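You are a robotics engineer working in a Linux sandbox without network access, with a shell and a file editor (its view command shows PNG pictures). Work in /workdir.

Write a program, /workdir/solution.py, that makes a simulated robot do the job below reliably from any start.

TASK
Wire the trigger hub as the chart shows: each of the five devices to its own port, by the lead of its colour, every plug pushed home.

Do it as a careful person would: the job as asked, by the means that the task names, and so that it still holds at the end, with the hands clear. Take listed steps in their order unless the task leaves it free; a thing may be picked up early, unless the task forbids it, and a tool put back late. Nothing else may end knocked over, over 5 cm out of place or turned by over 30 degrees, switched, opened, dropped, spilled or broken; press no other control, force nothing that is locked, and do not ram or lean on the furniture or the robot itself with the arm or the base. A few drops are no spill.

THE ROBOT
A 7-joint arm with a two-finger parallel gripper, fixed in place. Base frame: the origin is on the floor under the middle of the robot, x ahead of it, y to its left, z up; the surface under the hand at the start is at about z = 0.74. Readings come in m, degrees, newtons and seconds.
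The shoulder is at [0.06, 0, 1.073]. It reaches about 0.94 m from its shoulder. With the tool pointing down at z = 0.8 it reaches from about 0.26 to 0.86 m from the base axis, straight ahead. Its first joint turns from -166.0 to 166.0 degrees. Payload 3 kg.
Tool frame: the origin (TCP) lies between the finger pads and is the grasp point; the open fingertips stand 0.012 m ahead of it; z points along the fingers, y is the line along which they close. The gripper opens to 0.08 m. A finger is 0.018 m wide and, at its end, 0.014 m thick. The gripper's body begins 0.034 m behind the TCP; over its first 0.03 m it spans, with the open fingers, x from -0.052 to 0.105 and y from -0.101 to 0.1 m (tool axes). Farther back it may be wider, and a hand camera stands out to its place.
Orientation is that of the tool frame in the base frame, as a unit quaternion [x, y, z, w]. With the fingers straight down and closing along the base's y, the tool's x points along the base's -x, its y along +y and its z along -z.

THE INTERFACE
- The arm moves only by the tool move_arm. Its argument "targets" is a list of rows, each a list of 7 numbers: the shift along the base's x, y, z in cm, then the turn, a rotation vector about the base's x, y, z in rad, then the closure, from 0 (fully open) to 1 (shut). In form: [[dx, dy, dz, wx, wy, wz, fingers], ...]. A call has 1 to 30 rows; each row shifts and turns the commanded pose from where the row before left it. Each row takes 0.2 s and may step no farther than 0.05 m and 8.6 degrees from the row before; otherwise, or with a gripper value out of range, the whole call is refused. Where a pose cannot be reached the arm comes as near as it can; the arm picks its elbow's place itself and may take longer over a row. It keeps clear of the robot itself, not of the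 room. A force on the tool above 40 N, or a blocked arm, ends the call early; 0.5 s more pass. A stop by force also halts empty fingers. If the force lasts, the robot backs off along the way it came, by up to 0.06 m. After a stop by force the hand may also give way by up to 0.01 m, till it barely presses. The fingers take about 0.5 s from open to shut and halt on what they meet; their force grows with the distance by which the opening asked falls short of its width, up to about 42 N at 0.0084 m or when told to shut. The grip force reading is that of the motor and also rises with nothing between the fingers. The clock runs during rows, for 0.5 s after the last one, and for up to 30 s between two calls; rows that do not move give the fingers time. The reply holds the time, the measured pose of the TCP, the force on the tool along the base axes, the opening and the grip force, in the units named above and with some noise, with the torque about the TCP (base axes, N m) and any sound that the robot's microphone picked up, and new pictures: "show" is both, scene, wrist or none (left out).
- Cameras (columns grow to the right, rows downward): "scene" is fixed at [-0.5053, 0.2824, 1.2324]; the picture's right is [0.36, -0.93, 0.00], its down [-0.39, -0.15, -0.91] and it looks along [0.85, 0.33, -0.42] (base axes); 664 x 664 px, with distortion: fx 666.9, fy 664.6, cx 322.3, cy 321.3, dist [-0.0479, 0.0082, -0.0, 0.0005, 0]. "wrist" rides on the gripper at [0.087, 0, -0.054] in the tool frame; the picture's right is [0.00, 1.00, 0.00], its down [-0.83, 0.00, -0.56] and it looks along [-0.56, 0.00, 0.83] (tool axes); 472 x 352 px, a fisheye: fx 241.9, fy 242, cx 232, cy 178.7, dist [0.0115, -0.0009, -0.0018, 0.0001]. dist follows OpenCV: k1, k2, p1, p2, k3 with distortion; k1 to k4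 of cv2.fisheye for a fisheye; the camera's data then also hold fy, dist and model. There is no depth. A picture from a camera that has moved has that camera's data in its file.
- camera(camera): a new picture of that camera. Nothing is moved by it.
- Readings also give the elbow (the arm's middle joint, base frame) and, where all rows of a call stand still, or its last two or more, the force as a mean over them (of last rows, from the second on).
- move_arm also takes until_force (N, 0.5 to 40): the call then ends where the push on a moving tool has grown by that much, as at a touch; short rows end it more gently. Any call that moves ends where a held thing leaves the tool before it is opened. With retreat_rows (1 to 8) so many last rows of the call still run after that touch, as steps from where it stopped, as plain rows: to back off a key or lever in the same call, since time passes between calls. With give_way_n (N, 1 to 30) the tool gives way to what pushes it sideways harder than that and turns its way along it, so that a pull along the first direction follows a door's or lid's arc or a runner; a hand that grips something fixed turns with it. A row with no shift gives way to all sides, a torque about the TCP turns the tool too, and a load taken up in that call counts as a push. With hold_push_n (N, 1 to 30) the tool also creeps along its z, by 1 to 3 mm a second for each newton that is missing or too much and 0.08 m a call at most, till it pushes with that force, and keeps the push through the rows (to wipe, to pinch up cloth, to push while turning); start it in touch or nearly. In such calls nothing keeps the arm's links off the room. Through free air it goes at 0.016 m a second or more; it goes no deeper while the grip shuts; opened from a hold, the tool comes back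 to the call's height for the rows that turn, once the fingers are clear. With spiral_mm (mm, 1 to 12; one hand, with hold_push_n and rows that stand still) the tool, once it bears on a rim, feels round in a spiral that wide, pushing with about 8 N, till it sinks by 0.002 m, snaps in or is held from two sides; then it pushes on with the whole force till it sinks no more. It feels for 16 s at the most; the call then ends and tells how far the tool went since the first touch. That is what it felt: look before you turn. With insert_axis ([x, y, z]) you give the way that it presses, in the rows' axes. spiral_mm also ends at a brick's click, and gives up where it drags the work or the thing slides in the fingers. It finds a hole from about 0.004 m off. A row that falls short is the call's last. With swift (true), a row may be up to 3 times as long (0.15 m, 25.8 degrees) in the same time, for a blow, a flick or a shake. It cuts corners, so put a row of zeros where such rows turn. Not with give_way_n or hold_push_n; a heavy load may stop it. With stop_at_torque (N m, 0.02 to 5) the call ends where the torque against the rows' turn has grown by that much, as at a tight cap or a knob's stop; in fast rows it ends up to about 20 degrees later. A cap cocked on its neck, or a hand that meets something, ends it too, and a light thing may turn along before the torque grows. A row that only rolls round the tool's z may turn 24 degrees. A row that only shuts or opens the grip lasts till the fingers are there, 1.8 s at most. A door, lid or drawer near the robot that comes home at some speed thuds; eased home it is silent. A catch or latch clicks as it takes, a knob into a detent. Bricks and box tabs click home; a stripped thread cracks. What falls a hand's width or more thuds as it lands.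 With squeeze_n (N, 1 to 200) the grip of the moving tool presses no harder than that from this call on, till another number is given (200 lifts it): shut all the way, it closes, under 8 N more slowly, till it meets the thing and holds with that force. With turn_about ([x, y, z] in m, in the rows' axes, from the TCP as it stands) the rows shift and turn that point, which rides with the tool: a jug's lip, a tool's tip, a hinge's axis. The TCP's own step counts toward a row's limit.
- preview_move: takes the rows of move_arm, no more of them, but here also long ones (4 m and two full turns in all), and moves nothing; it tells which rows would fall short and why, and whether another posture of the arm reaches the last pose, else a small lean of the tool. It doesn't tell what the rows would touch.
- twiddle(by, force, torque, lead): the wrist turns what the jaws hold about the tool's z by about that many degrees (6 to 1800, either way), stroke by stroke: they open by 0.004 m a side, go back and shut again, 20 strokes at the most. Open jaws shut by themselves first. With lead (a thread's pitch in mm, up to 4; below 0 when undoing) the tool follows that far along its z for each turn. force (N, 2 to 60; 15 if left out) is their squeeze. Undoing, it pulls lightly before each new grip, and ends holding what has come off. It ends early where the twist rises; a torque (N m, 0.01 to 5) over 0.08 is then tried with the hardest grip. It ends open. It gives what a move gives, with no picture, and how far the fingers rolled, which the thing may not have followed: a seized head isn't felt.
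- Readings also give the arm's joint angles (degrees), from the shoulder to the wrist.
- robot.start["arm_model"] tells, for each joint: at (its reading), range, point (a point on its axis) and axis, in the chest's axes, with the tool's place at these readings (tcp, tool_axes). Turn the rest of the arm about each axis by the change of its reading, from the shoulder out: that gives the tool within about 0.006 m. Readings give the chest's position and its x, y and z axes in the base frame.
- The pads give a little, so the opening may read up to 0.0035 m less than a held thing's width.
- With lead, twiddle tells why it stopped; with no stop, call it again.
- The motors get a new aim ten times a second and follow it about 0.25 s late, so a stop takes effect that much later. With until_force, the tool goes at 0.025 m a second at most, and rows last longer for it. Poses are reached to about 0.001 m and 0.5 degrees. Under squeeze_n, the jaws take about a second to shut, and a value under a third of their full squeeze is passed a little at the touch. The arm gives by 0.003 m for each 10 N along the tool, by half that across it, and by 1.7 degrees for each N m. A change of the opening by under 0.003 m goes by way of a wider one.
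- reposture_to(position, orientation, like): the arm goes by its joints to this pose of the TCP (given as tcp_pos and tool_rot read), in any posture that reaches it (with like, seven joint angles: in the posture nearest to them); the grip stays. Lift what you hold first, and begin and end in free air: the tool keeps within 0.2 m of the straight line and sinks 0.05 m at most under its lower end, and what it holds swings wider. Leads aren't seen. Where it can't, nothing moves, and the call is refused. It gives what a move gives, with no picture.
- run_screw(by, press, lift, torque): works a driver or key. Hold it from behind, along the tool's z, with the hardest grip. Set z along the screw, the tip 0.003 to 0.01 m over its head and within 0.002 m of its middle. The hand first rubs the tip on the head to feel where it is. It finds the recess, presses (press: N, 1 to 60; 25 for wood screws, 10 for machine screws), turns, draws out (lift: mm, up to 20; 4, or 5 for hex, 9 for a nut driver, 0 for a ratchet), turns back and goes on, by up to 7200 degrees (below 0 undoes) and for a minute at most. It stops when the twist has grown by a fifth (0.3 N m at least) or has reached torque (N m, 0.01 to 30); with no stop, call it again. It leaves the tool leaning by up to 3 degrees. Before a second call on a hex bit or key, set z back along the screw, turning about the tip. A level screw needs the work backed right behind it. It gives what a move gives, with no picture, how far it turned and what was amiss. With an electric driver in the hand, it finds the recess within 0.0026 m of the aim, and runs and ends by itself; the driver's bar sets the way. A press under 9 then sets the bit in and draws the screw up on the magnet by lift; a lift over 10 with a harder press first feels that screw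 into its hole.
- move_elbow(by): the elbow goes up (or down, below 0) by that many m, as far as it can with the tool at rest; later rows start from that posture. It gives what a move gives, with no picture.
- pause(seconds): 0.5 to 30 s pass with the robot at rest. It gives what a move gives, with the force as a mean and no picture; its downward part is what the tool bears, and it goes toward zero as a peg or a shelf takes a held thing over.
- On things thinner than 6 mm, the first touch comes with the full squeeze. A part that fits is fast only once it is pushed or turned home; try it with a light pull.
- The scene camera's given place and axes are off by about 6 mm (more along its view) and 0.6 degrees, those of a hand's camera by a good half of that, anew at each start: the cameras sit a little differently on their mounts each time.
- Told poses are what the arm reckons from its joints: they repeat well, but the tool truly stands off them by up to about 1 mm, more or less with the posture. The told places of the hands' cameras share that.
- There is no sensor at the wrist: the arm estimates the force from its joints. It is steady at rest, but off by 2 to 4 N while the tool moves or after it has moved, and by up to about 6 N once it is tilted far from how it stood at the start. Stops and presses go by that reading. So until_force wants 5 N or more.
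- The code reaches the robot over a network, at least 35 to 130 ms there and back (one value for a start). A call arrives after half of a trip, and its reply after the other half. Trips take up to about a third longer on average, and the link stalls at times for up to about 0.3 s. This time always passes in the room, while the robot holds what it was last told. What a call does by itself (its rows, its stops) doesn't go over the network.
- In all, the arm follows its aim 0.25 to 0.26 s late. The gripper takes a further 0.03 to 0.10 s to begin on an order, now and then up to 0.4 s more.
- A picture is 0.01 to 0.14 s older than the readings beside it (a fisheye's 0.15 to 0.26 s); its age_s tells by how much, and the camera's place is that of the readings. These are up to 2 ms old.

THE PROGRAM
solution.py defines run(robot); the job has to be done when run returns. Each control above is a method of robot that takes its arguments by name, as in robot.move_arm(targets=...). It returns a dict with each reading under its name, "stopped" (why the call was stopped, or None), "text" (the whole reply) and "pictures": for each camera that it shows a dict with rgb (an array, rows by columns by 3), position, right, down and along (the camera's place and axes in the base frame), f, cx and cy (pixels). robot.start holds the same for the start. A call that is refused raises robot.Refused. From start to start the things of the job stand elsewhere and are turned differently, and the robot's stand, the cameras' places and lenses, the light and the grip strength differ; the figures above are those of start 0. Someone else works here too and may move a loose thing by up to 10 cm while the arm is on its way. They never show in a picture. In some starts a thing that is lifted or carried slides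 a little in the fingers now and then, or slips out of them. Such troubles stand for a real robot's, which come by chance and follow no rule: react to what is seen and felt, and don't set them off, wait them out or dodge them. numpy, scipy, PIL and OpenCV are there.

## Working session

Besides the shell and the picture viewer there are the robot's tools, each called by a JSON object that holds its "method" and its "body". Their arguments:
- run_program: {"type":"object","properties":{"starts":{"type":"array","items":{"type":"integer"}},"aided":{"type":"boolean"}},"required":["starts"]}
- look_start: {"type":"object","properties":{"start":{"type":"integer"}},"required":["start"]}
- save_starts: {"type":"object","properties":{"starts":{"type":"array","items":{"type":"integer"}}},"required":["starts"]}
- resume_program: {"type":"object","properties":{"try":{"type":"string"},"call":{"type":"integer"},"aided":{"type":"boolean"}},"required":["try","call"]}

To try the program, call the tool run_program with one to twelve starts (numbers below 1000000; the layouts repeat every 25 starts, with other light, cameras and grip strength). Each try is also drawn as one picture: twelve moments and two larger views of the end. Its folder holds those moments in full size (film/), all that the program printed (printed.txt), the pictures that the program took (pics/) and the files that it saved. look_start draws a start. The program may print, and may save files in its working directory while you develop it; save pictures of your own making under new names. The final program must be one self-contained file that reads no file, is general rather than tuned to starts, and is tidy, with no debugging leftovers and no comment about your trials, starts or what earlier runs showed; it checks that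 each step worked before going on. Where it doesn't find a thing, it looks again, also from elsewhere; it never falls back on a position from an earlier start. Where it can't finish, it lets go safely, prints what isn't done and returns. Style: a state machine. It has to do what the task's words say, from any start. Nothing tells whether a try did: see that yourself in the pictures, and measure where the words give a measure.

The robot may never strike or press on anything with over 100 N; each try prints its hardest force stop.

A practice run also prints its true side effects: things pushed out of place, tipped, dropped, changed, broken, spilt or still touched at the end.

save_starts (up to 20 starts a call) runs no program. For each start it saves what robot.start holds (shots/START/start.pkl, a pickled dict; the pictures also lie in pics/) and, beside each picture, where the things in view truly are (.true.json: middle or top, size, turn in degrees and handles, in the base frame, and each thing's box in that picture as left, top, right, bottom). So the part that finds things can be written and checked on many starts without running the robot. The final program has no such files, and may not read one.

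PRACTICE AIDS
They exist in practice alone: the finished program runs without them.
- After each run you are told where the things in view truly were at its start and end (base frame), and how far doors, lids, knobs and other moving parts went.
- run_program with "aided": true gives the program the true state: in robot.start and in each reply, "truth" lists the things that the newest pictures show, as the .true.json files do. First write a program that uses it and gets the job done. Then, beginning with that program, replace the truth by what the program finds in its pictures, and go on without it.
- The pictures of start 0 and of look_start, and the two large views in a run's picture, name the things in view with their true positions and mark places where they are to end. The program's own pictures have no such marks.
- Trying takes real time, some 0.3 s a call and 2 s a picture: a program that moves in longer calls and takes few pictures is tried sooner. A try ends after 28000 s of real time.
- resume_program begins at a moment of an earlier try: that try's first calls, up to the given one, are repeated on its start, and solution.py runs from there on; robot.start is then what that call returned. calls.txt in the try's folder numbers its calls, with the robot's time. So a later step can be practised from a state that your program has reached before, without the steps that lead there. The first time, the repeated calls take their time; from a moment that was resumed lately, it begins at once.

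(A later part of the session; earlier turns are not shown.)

```bash
cd /workdir; ls runs; cat runs/006*/printed.txt | cut -c1-600
```

```text
002_start1
003_start1
004_start1
005_start1
006_start0
006_start1
006_start7
006_start8
hub [0.23700842 0.72993179 0.77      ] 89.8589510402155
saw ['gh', 'ph', 'yh', 'bh', 'rh'] [63.9, 18.3, 8.3, 106.2, -6.5, 65.4, -15.1]
saw ['ph', 'yh', 'bh'] [70.9, 42.3, 6.2, 82.0, -9.2, 77.3, -10.0]
saw ['gh', 'ph', 'yh'] [79.2, 33.7, -1.8, 113.0, -5.8, 26.5, 33.0]
saw ['yh', 'bh', 'rh'] [48.2, 39.7, 23.0, 105.9, -13.2, 33.7, -53.2]
cal [1.29 0.06 2.59] [ 0.09 -0.18 -0.01] [0.23475457 0.72930349 0.77001409] 89.8324700233644
red (np.float64(0.18400000000000008), np.float64(-3.327310323762956e-17))
yellow (np.float64(-0.17000000000000007), np.float64(5.3971581463824006e-18))
green (np.float64(-0.24460000000000015), np.float64(0.0017999999999999932))
blue (np.float64(0.2935000000000002), np.float64(0.0022499999999999356))
purple (np.float64(-0.3250000000000002), np.float64(0.001499999999999958))
saw ['gh', 'rd', 'yd', 'bd'] [49.5, 30.0, 9.3, 88.5, -11.7, 72.4, -27.4]
saw ['bh', 'rh', 'rd', 'yd', 'gd'] [49.5, 30.0, 9.3, 88.5, -11.7, 72.4, -27.4]
saw ['yd', 'pd'] [41.4, 71.5, 18.1, 54.6, 0.8, 36.8, -45.7]
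saw ['gh', 'gd'] [42.8, 59.9, 18.4, 78.3, 0.6, 23.3, -41.3]
saw ['ph', 'yh', 'yd', 'pd'] [48.3, 53.4, 16.2, 90.6, 3.0, 16.3, -36.8]
saw ['gh', 'rh', 'gd'] [62.6, 48.4, 6.7, 92.9, -1.1, 27.8, -22.1]
saw ['ph', 'yd'] [66.1, 46.3, 6.4, 97.1, -1.8, 25.4, -18.1]
saw ['yh', 'rd'] [68.5, 44.5, 6.9, 100.6, -1.9, 23.5, -15.4]
saw ['bh', 'rd'] [73.5, 43.4, 5.4, 102.8, -3.2, 22.3, -10.1]
saw ['gh', 'rh'] [77.2, 42.2, 4.9, 104.9, -3.7, 21.3, -5.9]
saw ['bh', 'rd'] [90.5, 41.7, -0.3, 113.4, -4.9, -0.1, 5.4]
saw ['bd'] [107.9, 43.2, -8.1, 110.8, -2.4, 1.9, 15.8]
cal [ 1.54 -0.96  2.22] [ 0.25 -0.17  0.17] [0.23410643 0.72937957 0.77000329] 90.09269266641857
the green port of the hub s,d,z [-0.084 -0.     0.77 ] near [-0.35 -0.16] 6
the purple port of the hub s,d,z [-0.042 -0.     0.77 ] near [0.79 0.11] 5
the yellow port of the hub s,d,z [0.   0.   0.77] near [-0.13  0.05] 6
the blue port of the hub s,d,z [0.042 0.    0.77 ] near [0.1  0.07] 6
the red port of the hub s,d,z [0.084 0.    0.77 ] near [ 0.19 -0.  ] 5
the red port of the device s,d,z [ 1.851e-01 -3.000e-04  7.701e-01] near [-0.02  0.14] 5
the yellow port of the device s,d,z [-1.7e-01  4.0e-04  7.7e-01] near [-0.31 -0.06] 5
the green port of the device s,d,z [-2.453e-01 -6.000e-04  7.700e-01] near [-0.02  0.02] 3
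the blue port of the device s,d,z [0.2899 0.     0.77  ] near [-0.01 -0.03] 2
the purple port of the device s,d,z [-3.253e-01 -2.000e-04  7.701e-01] near [0.03 0.24] 2
25 {'stopped': None, 'text': 'would fall short: row 7 (row 7: the arm is stretched; short by 0.017 m and 0.0 degrees; no clear posture reaches the last pose from here)', 'would fall short': 'row 7 (row 7: the arm is stretched; short by 0.017 m and 0.0 degrees; no clear posture reaches the last pose from here)', 'truth': [{'name': 'blue lead', 'centre': [0.148, 0.669, 0.743], 'corners': [[-0.043, 0.683, 0.746], [0.339, 0.654, 0.746], [0.339, 0.654, 0.746], [-0.043, 0.683, 0.746]], 'top_z': 0.746}, {'name': 'blue plug', 'centre': [-0.066, 0.685, 0.746], 'size': [0.017, 0.013, 0.051], 'yaw': 85.0
30 {'stopped': None, 'text': 'would fall short: row 7 (row 7: the arm is stretched; short by 0.007 m and 0.0 degrees; no clear posture reaches the last pose from here)', 'would fall short': 'row 7 (row 7: the arm is stretched; short by 0.007 m and 0.0 degrees; no clear posture reaches the last pose from here)', 'truth': [{'name': 'blue lead', 'centre': [0.148, 0.669, 0.743], 'corners': [[-0.043, 0.683, 0.746], [0.339, 0.654, 0.746], [0.339, 0.654, 0.746], [-0.043, 0.683, 0.746]], 'top_z': 0.746}, {'name': 'blue plug', 'centre': [-0.066, 0.685, 0.746], 'size': [0.017, 0.013, 0.051], 'yaw': 85.0
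-0.08 0.355 -90 12 15 every row is in reach
-0.3 0.355 -90 25 16 every row is in reach
0.35 0.355 90 25 15 every row is in reach
0.1 0.355 90 12 15 every row is in reach
0.1 0.355 -90 25 15 every row is in reach
hub [ 0.68543985 -0.13819605  0.77      ] 0.3330972389712167
saw ['gh', 'ph', 'yh', 'bh', 'rh'] [1.6, -2.6, -20.7, 134.1, -4.8, 57.7, -16.5]
saw ['ph', 'yh', 'bh'] [2.4, 25.4, -16.9, 112.2, 1.6, 65.1, -15.5]
saw ['gh', 'ph', 'yh'] [12.6, 22.6, -20.9, 136.6, 13.1, 15.4, 20.8]
saw ['yh', 'bh', 'rh'] [-28.4, 23.7, 9.0, 130.8, 8.8, 22.0, -68.8]
cal [ 3.21 -1.56  3.97] [-0.12 -0.16 -0.09] [ 0.68003168 -0.13452006  0.77001937] 0.06912065669888433
red (np.float64(0.18500000000000008), np.float64(-2.5315879664091317e-17))
yellow (np.float64(-0.17000000000000007), np.float64(0.0014999999999999296))
green (np.float64(-0.24566666666666676), np.float64(0.001999999999999952))
blue (np.float64(0.29000000000000015), np.float64(-0.0007500000000000214))
purple (np.float64(-0.3260000000000002), np.float64(0.0014999999999999402))
saw ['gh', 'rh', 'rd', 'yd', 'bd'] [-23.6, 11.0, -12.6, 117.0, -5.2, 62.1, -33.6]
saw ['bh', 'rh', 'rd', 'yd', 'gd'] [-23.6, 11.0, -12.6, 117.0, -5.2, 62.1, -33.6]
saw ['yd', 'pd'] [-44.6, 48.6, 5.9, 94.3, 33.9, 21.6, -71.3]
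saw ['gh', 'gd'] [-42.5, 42.6, 10.2, 106.9, 37.3, 13.0, -71.7]
saw ['ph', 'yh', 'yd', 'pd'] [-38.8, 38.6, 13.6, 116.2, 40.1, 5.6, -69.3]
saw ['gh', 'bh', 'rh'] [-11.9, 34.3, -7.3, 120.1, 28.3, 16.1, -44.1]
saw ['ph', 'rh'] [-8.1, 32.7, -6.9, 123.5, 28.5, 13.8, -40.5]
saw ['ph', 'yh'] [-2.1, 31.8, -8.4, 125.5, 30.1, 12.6, -37.6]
saw ['bh', 'rd'] [2.6, 31.0, -8.6, 127.5, 29.7, 11.1, -33.4]
saw ['rh'] [8.2, 30.5, -9.7, 128.8, 29.1, 10.1, -27.8]
saw ['bh', 'rd'] [7.3, 32.5, 4.8, 133.1, 35.2, -12.1, -25.6]
saw ['bd'] [35.3, 35.5, -11.2, 127.9, 43.2, -7.0, -16.3]
cal [ 3.4  -1.26  3.85] [-0.17 -0.16 -0.31] [ 0.68004889 -0.13476285  0.77000325] 0.010339825808044576
the green port of the hub s,d,z [-0.084  0.     0.77 ] near [ 0.45 -0.1 ] 5
the purple port of the hub s,d,z [-0.042 -0.     0.77 ] near [-0.04 -0.06] 6
the yellow port of the hub s,d,z [0.   0.   0.77] near [-0.92  0.1 ] 6
the blue port of the hub s,d,z [0.042 0.    0.77 ] near [0.22 0.12] 7
the red port of the hub s,d,z [ 0.084 -0.     0.77 ] near [ 0.39 -0.18] 7
the red port of the device s,d,z [0.1852 0.     0.77  ] near [-0.03  0.07] 4
the yellow port of the device s,d,z [-1.701e-01  1.000e-04  7.700e-01] near [0.01 0.01] 4
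the green port of the device s,d,z [-0.245  0.     0.77 ] near [ 0.07 -0.04] 2
the blue port of the device s,d,z [ 2.903e-01 -2.000e-04  7.701e-01] near [-0.05  0.16] 2
the purple port of the device s,d,z [-3.249e-01 -2.000e-04  7.700e-01] near [ 0.02 -0.04] 2
25 {'stopped': None, 'text': 'every row is in reach', 'every row is in reach': '', 'truth': [{'name': 'blue lead', 'centre': [0.61, -0.072, 0.743], 'corners': [[0.616, 0.12, 0.746], [0.601, -0.264, 0.746], [0.601, -0.264, 0.746], [0.616, 0.12, 0.746]], 'top_z': 0.746}, {'name': 'blue plug', 'centre': [0.617, 0.143, 0.746], 'size': [0.017, 0.013, 0.051], 'yaw': -2.0, 'tilt': 90, 'foot_top_z': [0.74, 0.753]}, {'name': 'blue plug', 'centre': [0.6, -0.287, 0.746], 'size': [0.017, 0.013, 0.051], 'yaw': 178.0, 'tilt': 90, 'foot_top_z': [0.74, 0.753]}, {'name': 'red lead', 'centre': [0.506, -0.038, 0
30 {'stopped': None, 'text': 'every row is in reach', 'every row is in reach': '', 'truth': [{'name': 'blue lead', 'centre': [0.61, -0.072, 0.743], 'corners': [[0.616, 0.12, 0.746], [0.601, -0.264, 0.746], [0.601, -0.264, 0.746], [0.616, 0.12, 0.746]], 'top_z': 0.746}, {'name': 'blue plug', 'centre': [0.617, 0.143, 0.746], 'size': [0.017, 0.013, 0.051], 'yaw': -2.0, 'tilt': 90, 'foot_top_z': [0.74, 0.753]}, {'name': 'blue plug', 'centre': [0.6, -0.287, 0.746], 'size': [0.017, 0.013, 0.051], 'yaw': 178.0, 'tilt': 90, 'foot_top_z': [0.74, 0.753]}, {'name': 'red lead', 'centre': [0.506, -0.038, 0
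-0.08 0.355 -90 12 15 every row is in reach
-0.3 0.355 -90 25 16 every row is in reach
0.35 0.355 90 25 15 every row is in reach
0.1 0.355 90 12 15 every row is in reach
0.1 0.355 -90 25 15 every row is in reach
hub [0.03880548 0.73005529 0.77      ] 89.92523952362961
saw ['gh', 'ph', 'yh', 'bh', 'rh'] [55.3, 14.9, 40.9, 115.8, -10.1, 63.2, 10.4]
saw ['ph', 'yh', 'bh'] [65.9, 43.4, 32.9, 88.1, -19.8, 77.6, 13.9]
saw ['gh', 'ph', 'yh'] [77.6, 34.2, 18.0, 113.5, -30.4, 31.2, 68.0]
saw ['yh', 'bh', 'rh'] [48.0, 41.2, 39.6, 114.0, -36.9, 31.9, -19.2]
cal [-0.15  0.62  4.89] [ 0.01 -0.44  0.12] [0.0356384  0.72834741 0.77000039] 90.2105726725489
red (np.float64(0.18557142857142858), np.float64(0.0017142857142856739))
yellow (np.float64(-0.17000000000000004), np.float64(-5.613394664867031e-17))
green (np.float64(-0.24450000000000008), np.float64(-0.0007500000000000379))
blue (np.float64(0.29300000000000015), np.float64(0.0007499999999999334))
purple (np.float64(-0.32600000000000007), np.float64(-2.8065196313712975e-17))
saw ['rh', 'rd', 'yd', 'bd'] [40.5, 18.3, 35.1, 110.1, -14.7, 67.4, -7.6]
saw ['rh', 'rd', 'yd', 'gd'] [40.5, 18.3, 35.1, 110.1, -14.7, 67.4, -7.6]
saw ['yd', 'pd'] [41.4, 53.8, 24.9, 95.2, -21.9, 14.1, -16.8]
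saw ['gh', 'gd'] [50.2, 48.5, 20.1, 103.8, -22.7, 7.7, -7.3]
saw ['ph', 'yh', 'yd', 'pd'] [60.8, 44.9, 14.4, 108.9, -22.6, 3.7, 1.2]
saw ['gh', 'bh', 'rh'] [70.0, 43.2, 14.4, 105.1, -20.0, 22.0, 7.2]
saw ['ph', 'yd'] [74.7, 42.6, 13.2, 105.8, -20.9, 21.8, 12.0]
saw ['yh'] [79.1, 42.6, 12.5, 105.6, -21.5, 21.9, 16.4]
saw ['bh', 'rd'] [83.4, 42.7, 11.8, 105.0, -22.0, 22.3, 20.7]
saw ['rh'] [87.5, 43.4, 11.4, 103.6, -22.2, 22.9, 24.7]
saw ['bh', 'rd'] [108.8, 44.8, -4.0, 104.2, -31.1, 8.1, 46.1]
saw ['bd'] [118.1, 50.1, -4.1, 93.4, -29.0, 15.7, 52.3]
cal [-0.19  0.63  5.49] [ 0.04 -0.4  -0.12] [0.03638027 0.72816821 0.7700146 ] 89.87304697139255
the green port of the hub s,d,z [-0.084 -0.     0.77 ] near [0.1  0.02] 4
the purple port of the hub s,d,z [-0.042 -0.     0.77 ] near [-0.3  0. ] 5
the yellow port of the hub s,d,z [0.   0.   0.77] near [-0.06 -0.12] 6
the blue port of the hub s,d,z [0.042 0.    0.77 ] near [-0.13 -0.22] 6
the red port of the hub s,d,z [0.084 0.    0.77 ] near [-0.04 -0.01] 6
the red port of the device s,d,z [ 1.847e-01 -2.000e-04  7.702e-01] near [-0.    0.62] 4
the yellow port of the device s,d,z [-1.697e-01  1.000e-04  7.700e-01] near [0.16 0.06] 5
the green port of the device s,d,z [-2.447e-01 -2.000e-04  7.699e-01] near [ 0.06 -0.2 ] 2
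the blue port of the device s,d,z [2.894e-01 1.000e-04 7.701e-01] near [-0.01  0.16] 2
the purple port of the device s,d,z [-3.243e-01  7.000e-04  7.698e-01] near [-0.06 -0.39] 2
25 {'stopped': None, 'text': 'every row is in reach', 'every row is in reach': '', 'truth': [{'name': 'blue lead', 'centre': [-0.057, 0.663, 0.743], 'corners': [[-0.246, 0.63, 0.746], [-0.246, 0.63, 0.746], [0.132, 0.694, 0.746], [0.132, 0.694, 0.746]], 'top_z': 0.746}, {'name': 'blue plug', 'centre': [-0.27, 0.626, 0.746], 'size': [0.017, 0.013, 0.051], 'yaw': 100.0, 'tilt': 90, 'foot_top_z': [0.74, 0.753]}, {'name': 'blue plug', 'centre': [0.155, 0.698, 0.746], 'size': [0.017, 0.013, 0.051], 'yaw': -80.0, 'tilt': 90, 'foot_top_z': [0.74, 0.753]}, {'name': 'red lead', 'centre': [-0.003, 0.556
30 {'stopped': None, 'text': 'every row is in reach', 'every row is in reach': '', 'truth': [{'name': 'blue lead', 'centre': [-0.057, 0.663, 0.743], 'corners': [[-0.246, 0.63, 0.746], [-0.246, 0.63, 0.746], [0.132, 0.694, 0.746], [0.132, 0.694, 0.746]], 'top_z': 0.746}, {'name': 'blue plug', 'centre': [-0.27, 0.626, 0.746], 'size': [0.017, 0.013, 0.051], 'yaw': 100.0, 'tilt': 90, 'foot_top_z': [0.74, 0.753]}, {'name': 'blue plug', 'centre': [0.155, 0.698, 0.746], 'size': [0.017, 0.013, 0.051], 'yaw': -80.0, 'tilt': 90, 'foot_top_z': [0.74, 0.753]}, {'name': 'red lead', 'centre': [-0.003, 0.556
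-0.08 0.355 -90 12 15 every row is in reach
-0.3 0.355 -90 25 16 every row is in reach
0.35 0.355 90 25 15 every row is in reach
0.1 0.355 90 12 15 every row is in reach
0.1 0.355 -90 25 15 would fall short: row 10, 11, 12, 13, 14, 15 (row 10: the arm would meet the robot's body; short by 0.006 m and 2.0 degrees; another posture of the arm reaches the last pose)
hub [ 0.68185321 -0.0345107   0.77      ] -0.5620191210990694
saw ['gh', 'ph', 'yh', 'bh', 'rh'] [18.2, -6.9, -23.1, 138.6, -3.9, 57.8, -1.8]
saw ['ph', 'yh', 'bh'] [19.1, 23.2, -23.4, 117.0, 8.1, 63.9, -9.1]
saw ['gh', 'ph', 'yh'] [32.5, 22.7, -28.2, 138.1, 17.1, 16.9, 31.3]
saw ['yh', 'bh', 'rh'] [-11.9, 20.2, 4.4, 137.4, 14.5, 17.4, -60.9]
cal [-2.15 -2.21  0.94] [ 0.09 -0.13  0.02] [ 0.678995   -0.03544603  0.77000825] -0.5400968017175002
red (np.float64(0.1846666666666667), np.float64(7.692647674340113e-17))
yellow (np.float64(-0.17100000000000004), np.float64(0.0019999999999998942))
green (np.float64(-0.24500000000000016), np.float64(0.0029999999999999936))
blue (np.float64(0.291857142857143), np.float64(0.002571428571428516))
purple False
Traceback (most recent call last):
  File "solution.py", line 402, in run
    for v in views: sight(v,ports)
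                    ~~~~~^^^^^^^^^
  File "solution.py", line 388, in sight
    px=fit_plate(v,p.colour,p.place,yaw)
  File "solution.py", line 179, in fit_plate
    corners = view.project(plate_points(centre, yaw, [-0.024, 0.024], [-0.022, 0.022]))
                           ~~~~~~~~~~~~^^^^^^^^^^^^^^^^^^^^^^^^^^^^^^^^^^^^^^^^^^^^^^^
  File "solution.py", line 139, in plate_points
    return centre[..., None, :] + across.reshape(-1, 1) * leftward(yaw) + upward.reshape(-1, 1) * UP
           ~~~~~~^^^^^^^^^^^^^^
TypeError: 'NoneType' object is not subscriptable
```

```bash
cd /workdir; ls; ls dev runs shots; cat dev/p1_view.py
```

```text
dev
pics
runs
shots
solution.py
start0
tmp
dev:
base.py
cam.py
e1.py
e2.py
ik.py
m1.py
m2.py
m3.py
m4.py
mont.py
p1_view.py
p3_arm.py
t1.py
t2.py
t3.py
util.py

runs:
002_start1
003_start1
004_start1
005_start1
006_start0
006_start1
006_start7
006_start8

shots:
0
1
10
11
2
3
4
5
6
7
8
9
import itertools

import cv2
import numpy as np
from scipy import ndimage
from scipy.optimize import least_squares
from scipy.spatial.transform import Rotation
from scipy.special import expit

# ------------------------------------------------------------------ the things
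TABLE_Z = 0.74
PORT_HEIGHT = 0.030                 # a socket's middle over the table
PORT_PITCH = 0.042                  # between the hub's ports
PLATE = (0.030, 0.026)              # the coloured plate round a socket
HUES = {"red": 1, "yellow": 46, "green": 137, "blue": 221, "purple": 267}
COLOURS = list(HUES)
SOCKET = {"red": (0.0066, 0.0066), "yellow": (0.0046, 0.0046), "green": (0.0066, 0.0066),
          "blue": (0.0130, 0.0088), "purple": (0.0130, 0.0054)}
FLAT = ("blue", "purple")           # box-shaped plugs; the others are round
UP = np.array([0.0, 0.0, 1.0])


def heading(angle):
    return np.array([np.cos(angle), np.sin(angle), 0.0])


def leftward(angle):
    return np.array([-np.sin(angle), np.cos(angle), 0.0])


def wrap(angle):
    return (angle + np.pi) % (2 * np.pi) - np.pi


def box_corners(*spans):
    return np.array(list(itertools.product(*spans)), float)


# -------------------------------------------------------------------- pictures
class View:
    """A picture with its camera; `mount` corrects the camera's told pose."""

    def __init__(self, picture, mount=None, reading=None):
        u, _, vt = np.linalg.svd(np.array([picture[k] for k in ("right", "down", "along")], float))
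        self.told_axes = u @ vt
        self.told_place = np.array(picture["position"], float)
        self.focal = np.array([picture["f"], picture.get("fy", picture["f"])], float)
        self.centre = np.array([picture["cx"], picture["cy"]], float)
        self.dist = np.array(picture.get("dist", np.zeros(5)), float)
        self.fisheye = picture.get("model") == "fisheye"
        self.remount(np.zeros(6) if mount is None else mount)
        self._balance(np.asarray(picture["rgb"], np.float32))
        self.hand = np.zeros(self.label.shape, np.uint8)
        if reading is not None:
            self._mark_hand(reading)

    def remount(self, mount):
        self.axes = Rotation.from_rotvec(mount[3:]).as_matrix() @ self.told_axes
        self.place = self.told_place + mount[:3] @ self.told_axes

    def _balance(self, rgb):
        """Scale the picture so that the table is a neutral 1, and label its colours."""
        sample = rgb[::4, ::4].reshape(-1, 3)
        light = sample.mean(1)
        pale = (light > np.percentile(light, 50)) & (np.ptp(sample, axis=1) < 0.25 * light)
        self.rgb = rgb / np.maximum(np.median(sample[pale] if pale.any() else sample, 0), 1).astype(np.float32)
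        hue, saturation, value = cv2.split(cv2.cvtColor(cv2.GaussianBlur(self.rgb, (0, 0), 0.6), cv2.COLOR_RGB2HSV))
        self.chroma = saturation * value
        self.label = np.full(hue.shape, -1, np.int8)
        vivid = (saturation > 0.24) & (self.chroma > 0.085)
        for index, colour in enumerate(COLOURS):
            self.label[vivid & (np.abs((hue - HUES[colour] + 180) % 360 - 180) < 19)] = index

    def _mark_hand(self, reading):
        """Mark the pixels that the robot's own fingers and hand hide."""
        tcp, axes = np.array(reading["tcp_pos"]), Rotation.from_quat(reading["tool_rot"]).as_matrix()
        half = reading["grip_width"] / 2
        parts = [box_corners((-0.02, 0.02), (y, y + 0.05), (-0.042, -0.035)) for y in np.arange(-0.1, 0.1, 0.05)]
        for side in (1, -1):
            pad = box_corners((-0.009, 0.009), (half, half + 0.014), (-0.008, 0.012))
            root = box_corners((-0.011, 0.011), (half + 0.012, half + 0.028), (-0.036, -0.022))
            parts += [pad * [1, side, 1], np.vstack([pad[pad[:, 2] < 0], root]) * [1, side, 1]]
        for part in parts:
            outline = cv2.convexHull(np.rint(self.project(tcp + part @ axes.T)).astype(np.int32))
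            cv2.fillConvexPoly(self.hand, outline, 1)

    def mask(self, colour):
        return self.label == COLOURS.index(colour)

    def project(self, points):
        x, y, z = np.moveaxis((np.asarray(points, float) - self.place) @ self.axes.T, -1, 0)
        if self.fisheye:
            radius = np.hypot(x, y) + 1e-12
            angle = np.arctan2(radius, z)
            scale = angle * self._radial(angle ** 2) / radius
        else:
            z = np.maximum(z, 1e-3)
            scale = self._radial((x * x + y * y) / z ** 2) / z
        return np.stack([x * scale, y * scale], -1) * self.focal + self.centre

    def _radial(self, square):
        k = self.dist[:4] if self.fisheye else self.dist[:2]
        return 1 + square * np.polyval(k[::-1], square)

    def rays(self, pixels):
        flat = (np.asarray(pixels, float) - self.centre) / self.focal
        bent = np.linalg.norm(flat, axis=-1, keepdims=True) + 1e-12
        true = bent
        for _ in range(5):
            true = bent / self._radial(true ** 2)
        angle = true if self.fisheye else np.arctan(true)
        return np.concatenate([flat / bent * np.sin(angle), np.cos(angle)], -1) @ self.axes

    def on_plane(self, pixels, point, normal):
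        rays = self.rays(pixels)
        return self.place + rays * (((point - self.place) @ normal) / (rays @ normal))[..., None]

    def inside(self, pixels, margin=2):
        """Whether the pixels lie in the usable part of the picture."""
        height, width = self.label.shape
        x, y = np.moveaxis(pixels, -1, 0)
        good = (x > margin) & (y > margin) & (x < width - 1 - margin) & (y < height - 1 - margin)
        if self.fisheye:
            good &= np.hypot(x - width / 2, y - height / 2) < 0.52 * width - margin
        return good

    def sample(self, layer, points, outside=0):
        """What a layer of the picture holds where the points show."""
        pixels = self.project(points)
        seen = self.inside(pixels)
        x, y = np.moveaxis(np.where(seen[..., None], np.rint(pixels), 0).astype(int), -1, 0)
        return np.where(seen, layer[y, x], outside)


# ----------------------------------------------------------------------- ports
def plate_points(centre, yaw, across, upward):
    """Points of a port's face; `yaw` is the way in which a plug goes in."""
    across, upward = np.meshgrid(across, upward)
    return centre[..., None, :] + across.reshape(-1, 1) * leftward(yaw) + upward.reshape(-1, 1) * UP


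def plate_score(view, colour, centre, yaw):
    """Near 1 where the colour fills a plate at this place, with a dark housing round it."""
    strength = view.chroma * view.mask(colour)
    inner = view.sample(strength, plate_points(centre, yaw, np.linspace(-0.012, 0.012, 4), [-0.01, -0.007, 0.007, 0.01]))
    beside = plate_points(centre, yaw, [-0.0195, 0.0195], [-0.008, 0, 0.008])
    outer = np.concatenate([beside, plate_points(centre, yaw, [-0.01, 0, 0.01], [-0.019, 0.019])], -2)
    contrast = 1 - view.sample(strength, outer).mean(-1) / (inner.mean(-1) + 1e-6)
    dark = (view.sample(view.rgb.min(2), beside, 1) < 0.55).mean(-1)
    return (inner > 0.5 * inner.max(-1, keepdims=True)).mean(-1) * np.clip(1.5 * contrast, 0, 1) * (0.5 + 0.5 * dark)


def find_hub(view):
    """The hub as (middle port, yaw, colours from the right to the left), or None."""
    level = np.array([0, 0, TABLE_Z + PORT_HEIGHT])
    spots = []
    for colour in COLOURS:
        _, _, stats, centres = cv2.connectedComponentsWithStats(view.mask(colour).astype(np.uint8))
        for pixel in centres[1:][stats[1:, cv2.CC_STAT_AREA] >= 12]:
            if view.rays(pixel)[2] < -0.05:
                spots.append((colour, view.on_plane(pixel, level, UP)))
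    best, best_score = None, 0.5
    for (first_colour, first), (last_colour, last) in itertools.combinations(spots, 2):
        if first_colour == last_colour or abs(np.linalg.norm(last - first) / (4 * PORT_PITCH) - 1) > 0.15:
            continue
        yaw = np.arctan2(first[0] - last[0], last[1] - first[1])
        places = np.linspace(first, last, 5)
        if heading(yaw) @ (first - view.place) < 0:
            yaw, places = wrap(yaw + np.pi), places[::-1]
        scores = np.array([plate_score(view, c, places, yaw) for c in COLOURS]).T
        order = scores.argmax(1)
        if len(set(order)) == 5 and scores.max(1).mean() > best_score:
            best, best_score = (places[2], yaw, [COLOURS[i] for i in order]), scores.max(1).mean()
    return best


def fit_plate(view, colour, centre, yaw):
    """The pixel of a socket's middle, from a fit of plate and socket; None unless it is in clear view."""
    corners = view.project(plate_points(centre, yaw, [-0.024, 0.024], [-0.022, 0.022]))
    rim = view.project(plate_points(centre, yaw, [-0.016, 0.016], [-0.014, 0.014]))
    if not view.inside(rim).all() or view.sample(view.hand, plate_points(
            centre, yaw, np.linspace(-0.017, 0.017, 5), np.linspace(-0.014, 0.014, 5))).any():
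        return None
    low = np.maximum(corners.min(0), 0).astype(int)
    high = np.minimum(corners.max(0), np.array(view.label.shape[::-1]) - 1).astype(int)
    pixels = np.stack(np.meshgrid(np.arange(low[0], high[0] + 1), np.arange(low[1], high[1] + 1)), -1).reshape(-1, 2)
    face = np.array([leftward(yaw), UP])
    spots = (view.on_plane(pixels, centre, heading(yaw)) - centre) @ face.T
    rgb = view.rgb[pixels[:, 1], pixels[:, 0]]
    blur = 0.55 * np.array(PLATE) / [np.linalg.norm(rim[1] - rim[0]), np.linalg.norm(rim[2] - rim[0])]
    half_plate, half_socket = np.array(PLATE) / 2, np.array(SOCKET[colour]) / 2

    def misfit(shift, near):
        offset = np.abs(spots[near] - shift)
        plate = expit((half_plate - offset) / blur).prod(1)
        if colour in FLAT:
            socket, ring = (expit((half_socket + grow - offset) / blur).prod(1) for grow in (0, 0.0008))
        else:
            radius = np.linalg.norm(offset, axis=1)
            socket, ring = (expit((half_socket[0] + grow - radius) / blur.mean()) for grow in (0, 0.0008))
        slope = spots[near] * 50 * plate[:, None]
        basis = np.column_stack([np.ones(len(plate)), plate, socket, ring, slope])
        return (basis @ np.linalg.lstsq(basis, rgb[near], rcond=None)[0] - rgb[near]).ravel()

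    shift = np.zeros(2)
    for _ in range(2):
        near = (np.abs(spots - shift) < half_plate + [0.003, 0.0018]).all(1)
        if near.sum() < 100:
            return None
        fit = least_squares(misfit, shift, args=(near,), x_scale=0.001, diff_step=None, max_nfev=12)
        shift = fit.x
    unexplained = np.mean(fit.fun ** 2) / rgb[near].var(0).mean()
    found = centre + shift @ face
    if unexplained > 0.35 or plate_score(view, colour, found, yaw) < 0.55:
        return None
    return view.project(found)


def find_device(views, colour, hub, yaw):
    """Where a plate of this colour stands in line with the hub, or None."""
    sideways = np.arange(0.125, 0.6, 0.002)
    along, depth = np.meshgrid(np.r_[-sideways, sideways], np.arange(-0.021, 0.022, 0.003))
    places = hub + along.reshape(-1, 1) * leftward(yaw) + depth.reshape(-1, 1) * heading(yaw)
    scores = np.max([plate_score(view, colour, places, yaw) for view in views], 0) - 4 * np.abs(depth.ravel())
    best = places[scores.argmax()]
    close = (scores > scores.max() - 0.1) & (np.linalg.norm(places - best, axis=1) < 0.012)
    return places[close].mean(0) if scores.max() > 0.55 else None


class Port:
    def __init__(self, colour, on_hub, place):
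        self.colour, self.on_hub, self.place = colour, on_hub, place
        self.sightings = []
        self.wired = False

    def __str__(self):
        return f"the {self.colour} port of the {'hub' if self.on_hub else 'device'}"


def adjust(ports, yaw, mount):
    """Fit the ports' places and the hand camera's mount to all sightings; returns the row's yaw and the mount."""
    views = {id(view): view for port in ports for view, _ in port.sightings}
    hub = [port for port in ports if port.on_hub]
    devices = [port for port in ports if not port.on_hub]
    steps = (np.arange(5) - 2)[:, None] * PORT_PITCH

    def places(x):
        return np.vstack([x[7:10] + steps * leftward(x[6]), x[10:].reshape(-1, 3)])

    def misfit(x):
        for view in views.values():
            view.remount(x[:6])
        seen = [view.project(place) - pixel for port, place in zip(hub + devices, places(x))
                for view, pixel in port.sightings]
        level = (places(x)[:, 2] - TABLE_Z - PORT_HEIGHT) / 0.0005
        in_line = (places(x)[5:] - x[7:10]) @ heading(x[6]) / 0.004
        return np.concatenate(seen + [level, in_line, x[:3] / 0.005, x[3:6] / 0.007, 20 * (x[7:] - guess[7:])])

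    guess = np.concatenate([mount, [yaw], hub[2].place] + [port.place for port in devices])
    x = least_squares(misfit, guess, loss="soft_l1", f_scale=1.0, x_scale=0.001, max_nfev=30).x
    misfit(x)
    for port, place in zip(hub + devices, places(x)):
        port.place = place
    return x[6], x[:6]
```

```bash
cd /workdir; cat dev/p3_arm.py; echo ------; cat dev/e2.py; echo ------; cat dev/util.py dev/mont.py; echo -----; cat dev/ik.py
```

```text
# --------------------------------------------------------------------- the arm
SHOULDER = np.array([0.06, 0.0, 1.073])
MAX_OPENING = 0.08
SAFE_Z = TABLE_Z + 0.17             # the hand clears every device with its TCP this high


class Setback(Exception):
    """A step did not work out; the state machine recovers and looks again."""


def tool_axes(yaw, lean):
    """Fingers down, the camera behind them as seen along `yaw`, the hand leaning back by `lean`."""
    return Rotation.from_euler("ZY", [yaw, -lean]).as_matrix() @ np.diag([-1.0, 1.0, -1.0])


def wrist_yaw(place, yaw):
    """The yaw, unwrapped so that it runs over the range of the last joint."""
    middle = np.arctan2(place[1] - SHOULDER[1], place[0] - SHOULDER[0]) + np.pi / 4
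    return middle + wrap(yaw - middle)


class Arm:
    def __init__(self, robot):
        self.robot = robot
        self.reading = robot.start
        self.opening = MAX_OPENING
        self.mount = np.zeros(6)
        self.snapped = False

    @property
    def place(self):
        return np.array(self.reading["tcp_pos"], float)

    @property
    def axes(self):
        return Rotation.from_quat(self.reading["tool_rot"]).as_matrix()

    @property
    def angles(self):
        """The hand's yaw, lean and sideways roll."""
        yaw, pitch, roll = Rotation.from_matrix(self.axes @ np.diag([-1.0, 1.0, -1.0])).as_euler("ZYX")
        return np.array([wrist_yaw(self.place, yaw), -pitch, roll])

    @property
    def force(self):
        return np.array(self.reading["force"], float)

    @property
    def width(self):
        return self.reading["grip_width"]

    def row(self, shift=(0, 0, 0), turn=(0, 0, 0)):
        return [float(v) for v in (*np.multiply(shift, 100), *turn, 1 - self.opening / MAX_OPENING)]

    def send(self, rows, **options):
        """Run the rows; tells whether they ran to their end."""
        for first in range(0, len(rows), 30):
            self.reading = self.robot.move_arm(targets=rows[first:first + 30], **options)
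            self.snapped |= any(line.startswith("heard") and "snap" in line for line in self.reading["text"].split("\n"))
            if self.reading["stopped"]:
                return False
        return True

    def route(self, poses, step=0.045, start=None):
        """Rows that lead through the poses, each a (place, yaw, lean)."""
        place, angles = (self.place, self.angles) if start is None else start
        rows = []
        for goal, yaw, lean in poses:
            goal_angles = np.array([wrist_yaw(goal, yaw), lean, 0.0])
            count = int(max(np.linalg.norm(goal - place) / step,
                            np.linalg.norm(goal_angles - angles) / min(0.13, 4 * step + 0.01))) + 1
            turns = Rotation.from_euler("ZYX", np.linspace(angles, goal_angles, count + 1) * [1, -1, 1])
            rows += [self.row((goal - place) / count, turn) for turn in (turns[1:] * turns[:-1].inv()).as_rotvec()]
            place, angles = goal, goal_angles
        return rows

    def miss(self, place, yaw, lean):
        """How far the tool is from a pose, in m and rad."""
        return (np.linalg.norm(place - self.place),
                Rotation.from_matrix(tool_axes(yaw, lean) @ self.axes.T).magnitude())

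    def follow(self, poses, step=0.045):
        if not self.send(self.route(poses, step)):
            raise Setback("the arm was stopped: " + self.reading["stopped"])
        distance, angle = self.miss(*poses[-1])
        if distance > 0.012 or angle > 0.06:
            raise Setback("the arm did not reach its pose")

    def settle(self, place, yaw, lean, within=0.0004):
        """Take out what is left of the error at a pose."""
        for _ in range(3):
            distance, angle = self.miss(place, yaw, lean)
            if distance < within and angle < 0.007:
                return
            self.follow([(place, yaw, lean)])

    def shift(self, vector, step, **options):
        count = int(np.linalg.norm(vector) / step) + 1
        return self.send([self.row(np.asarray(vector) / count)] * count, **options)

    def grip(self, opening):
        self.opening = opening
        self.send([self.row()] * 2)

    def look(self):
        """A hand-camera picture, taken with the arm at rest."""
        self.send([self.row()], show="wrist")
        return View(self.reading["pictures"]["wrist"], self.mount, self.reading)
------


def run(robot):
    arm=Arm(robot)
    hub,yaw,order=find_hub(View(robot.start['pictures']['scene']))
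    at=lambda s,d,h: np.array([*(hub+s*leftward(yaw)-d*heading(yaw))[:2],TABLE_Z+h])
    rad=np.radians
    arm.follow([(at(0,0.19,0.24),yaw,rad(-10))])
    v=arm.look(); hub,yaw,order=find_hub(v); print('hub',hub,np.degrees(yaw))
    ports=[Port(c,True,hub+(i-2)*PORT_PITCH*leftward(yaw)) for i,c in enumerate(order)]
    def sight(v,ps):
        o=[]
        for p in ps:
            px=fit_plate(v,p.colour,p.place,yaw)
            if px is not None: p.sightings.append((v,px)); o.append(p.colour[0]+('h' if p.on_hub else 'd'))
        print('saw',o,arm.reading['joint angles'])
    sight(v,ports)
    for s,d,h,dy,lean in [(0,0.11,0.14,0,-22),(0.035,0.11,0.08,-40,8),(-0.035,0.11,0.08,40,8)]:
        arm.follow([(at(s,d,h),yaw+rad(dy),rad(lean))]); sight(arm.look(),ports)
    yaw,arm.mount=adjust(ports,yaw,arm.mount); hub=ports[2].place
    print('cal',(arm.mount[:3]*1000).round(2),np.degrees(arm.mount[3:]).round(2),hub,np.degrees(yaw))
    views=[]
    for s in (0.2,-0.2):
        arm.follow([(at(s,0.19,0.24),yaw,rad(-12))]); views.append(arm.look())
    for c in COLOURS:
        p=find_device(views,c,hub,yaw); print(c,p is not None and ((p-hub)@leftward(yaw),(p-hub)@heading(yaw)))
        ports.append(Port(c,False,p))
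    for v in views: sight(v,ports)
    first=True
    for p in sorted(ports,key=lambda p:(p.place-hub)@leftward(yaw)):
        s=(p.place-hub)@leftward(yaw)
        if first: arm.follow([(at(s,0.1,0.15),yaw,rad(20))]); first=False
        arm.follow([(at(s,0.055,0.05),yaw,rad(12 if p.on_hub else 25))]); sight(arm.look(),ports)
    yaw,arm.mount=adjust(ports,yaw,arm.mount); hub=ports[2].place
    print('cal',(arm.mount[:3]*1000).round(2),np.degrees(arm.mount[3:]).round(2),hub,np.degrees(yaw))
    for p in ports:
        v,px=min(p.sightings,key=lambda o:np.linalg.norm(o[0].place-p.place))
        e=v.on_plane(px,p.place,heading(yaw))-p.place
        print(p,'s,d,z',np.round([(p.place-hub)@leftward(yaw),(p.place-hub)@heading(yaw),p.place[2]],4),'near',np.round([e@leftward(yaw)*1000,e[2]*1000],2),len(p.sightings))
    arm.follow([(at(0.25,0.15,0.17),yaw,rad(10))])
    s=(ports[-1].place-hub)@leftward(yaw)
    for lean in (25,30):
        r=robot.preview_move(targets=arm.route([(at(s,0.1,0.08),yaw,rad(lean)),(at(s,0.014,0.039),yaw,rad(lean))],step=0.1)[-30:])
        print(lean,r)
    for s,d,dy,lean in [(-0.08,0.355,-90,12),(-0.3,0.355,-90,25),(0.35,0.355,90,25),(0.1,0.355,90,12),(0.1,0.355,-90,25)]:
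        rows=arm.route([(at(s,d,0.1),yaw+rad(dy),rad(lean)),(at(s,d,0.0155),yaw+rad(dy),rad(lean))])
        print(s,d,dy,lean,len(rows),robot.preview_move(targets=rows)['text'][:400])
------
import json,cv2,numpy as np,glob
from mont import mont
def pic(png):
    d=json.load(open(png[:-4]+'.json')); d['rgb']=cv2.imread(png)[...,::-1].copy(); return d
def bgr(view): return np.clip(view.rgb[...,::-1]*150,0,255).astype(np.uint8).copy()
import sys,cv2,numpy as np
def mont(ims,cols,out,scale=1,labels=None):
    ims=[cv2.resize(i,None,fx=scale,fy=scale,interpolation=cv2.INTER_CUBIC) if scale!=1 else i.copy() for i in ims]
    h=max(i.shape[0] for i in ims); w=max(i.shape[1] for i in ims)
    rows=(len(ims)+cols-1)//cols
    M=np.zeros((rows*h,cols*w,3),np.uint8)
    for k,i in enumerate(ims):
        if i.ndim==2: i=np.dstack([i]*3)
        if labels: 
            i=np.ascontiguousarray(i); cv2.putText(i,str(labels[k]),(3,14),0,0.45,(0,0,0),3); cv2.putText(i,str(labels[k]),(3,14),0,0.45,(0,255,255),1)
        M[k//cols*h:k//cols*h+i.shape[0],k%cols*w:k%cols*w+i.shape[1]]=i
    cv2.imwrite(out,M)
if __name__=='__main__':
    out,cols,scale=sys.argv[1],int(sys.argv[2]),float(sys.argv[3])
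    fs=sys.argv[4:]
    ims=[cv2.imread(f) for f in fs]
    ims=[i[::-1,::-1] if 'wrist' in f else i for i,f in zip(ims,fs)]
    mont(ims,cols,out,scale,[f.split('/')[-1][:-4] for f in fs])
-----
import pickle,numpy as np
from scipy.spatial.transform import Rotation as Rot
from scipy.optimize import least_squares
from base import frame
m=pickle.load(open('../shots/0/start.pkl','rb'))['arm_model']
at=np.radians(m['at']); rng=np.radians(m['range'])
def fk(q):
    p=np.array(m['tcp']); R=np.array(m['tool_axes']).T
    for i in range(6,-1,-1):
        r=Rot.from_rotvec(np.array(m['axis'][i])*(q[i]-at[i])).as_matrix()
        p=r@(p-m['point'][i])+m['point'][i]; R=r@R
    return p+[0,0,1.073],R
def ik(p,R):
    az=np.arctan2(p[1],p[0]-.06); yaw=np.arctan2(-R[1,0],-R[0,0])
    q0=np.clip([az,.5,0,2,0,.5,(az-yaw+np.pi+.8)%(2*np.pi)-np.pi-.8],rng[:,0]+.01,rng[:,1]-.01)
    def r(q):
        a,b=fk(q); return np.r_[(a-p)*1000,Rot.from_matrix(b@R.T).as_rotvec()*200,q[2]*.05]
    f=least_squares(r,q0,bounds=rng.T); return np.abs(f.fun[:6]).max().round(1),np.degrees(f.x).round(0)
if __name__=='__main__':
    for p,yaw,th in [((.56,.71,.779),90,25),((.60,.71,.779),90,25),((.62,.71,.779),90,25),((.56,.66,.81),90,25),((.66,-.56,.779),0,25),((.66,0,.779),0,25),
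      ((.34,0,.755),90,25),((.34,0,.755),-90,25),((.34,0,.755),0,25),((.40,0,.755),0,25),((.45,0,.755),0,25),((.34,0,.755),45,25),((.34,-.2,.755),90,25),((.34,.2,.755),90,25),((.30,0,.755),90,0),
      ((.0,.39,.755),0,25),((.0,.39,.755),180,25),((.1,.39,.755),180,25),((-.3,.39,.755),180,25),((.6,.6,.755),0,0),((.6,.6,.755),0,25),((.45,.54,.995),90,-15),((-.2,.54,.995),90,-15)]:
        print(p,yaw,th,*ik(np.array(p),frame(yaw,th)))
```

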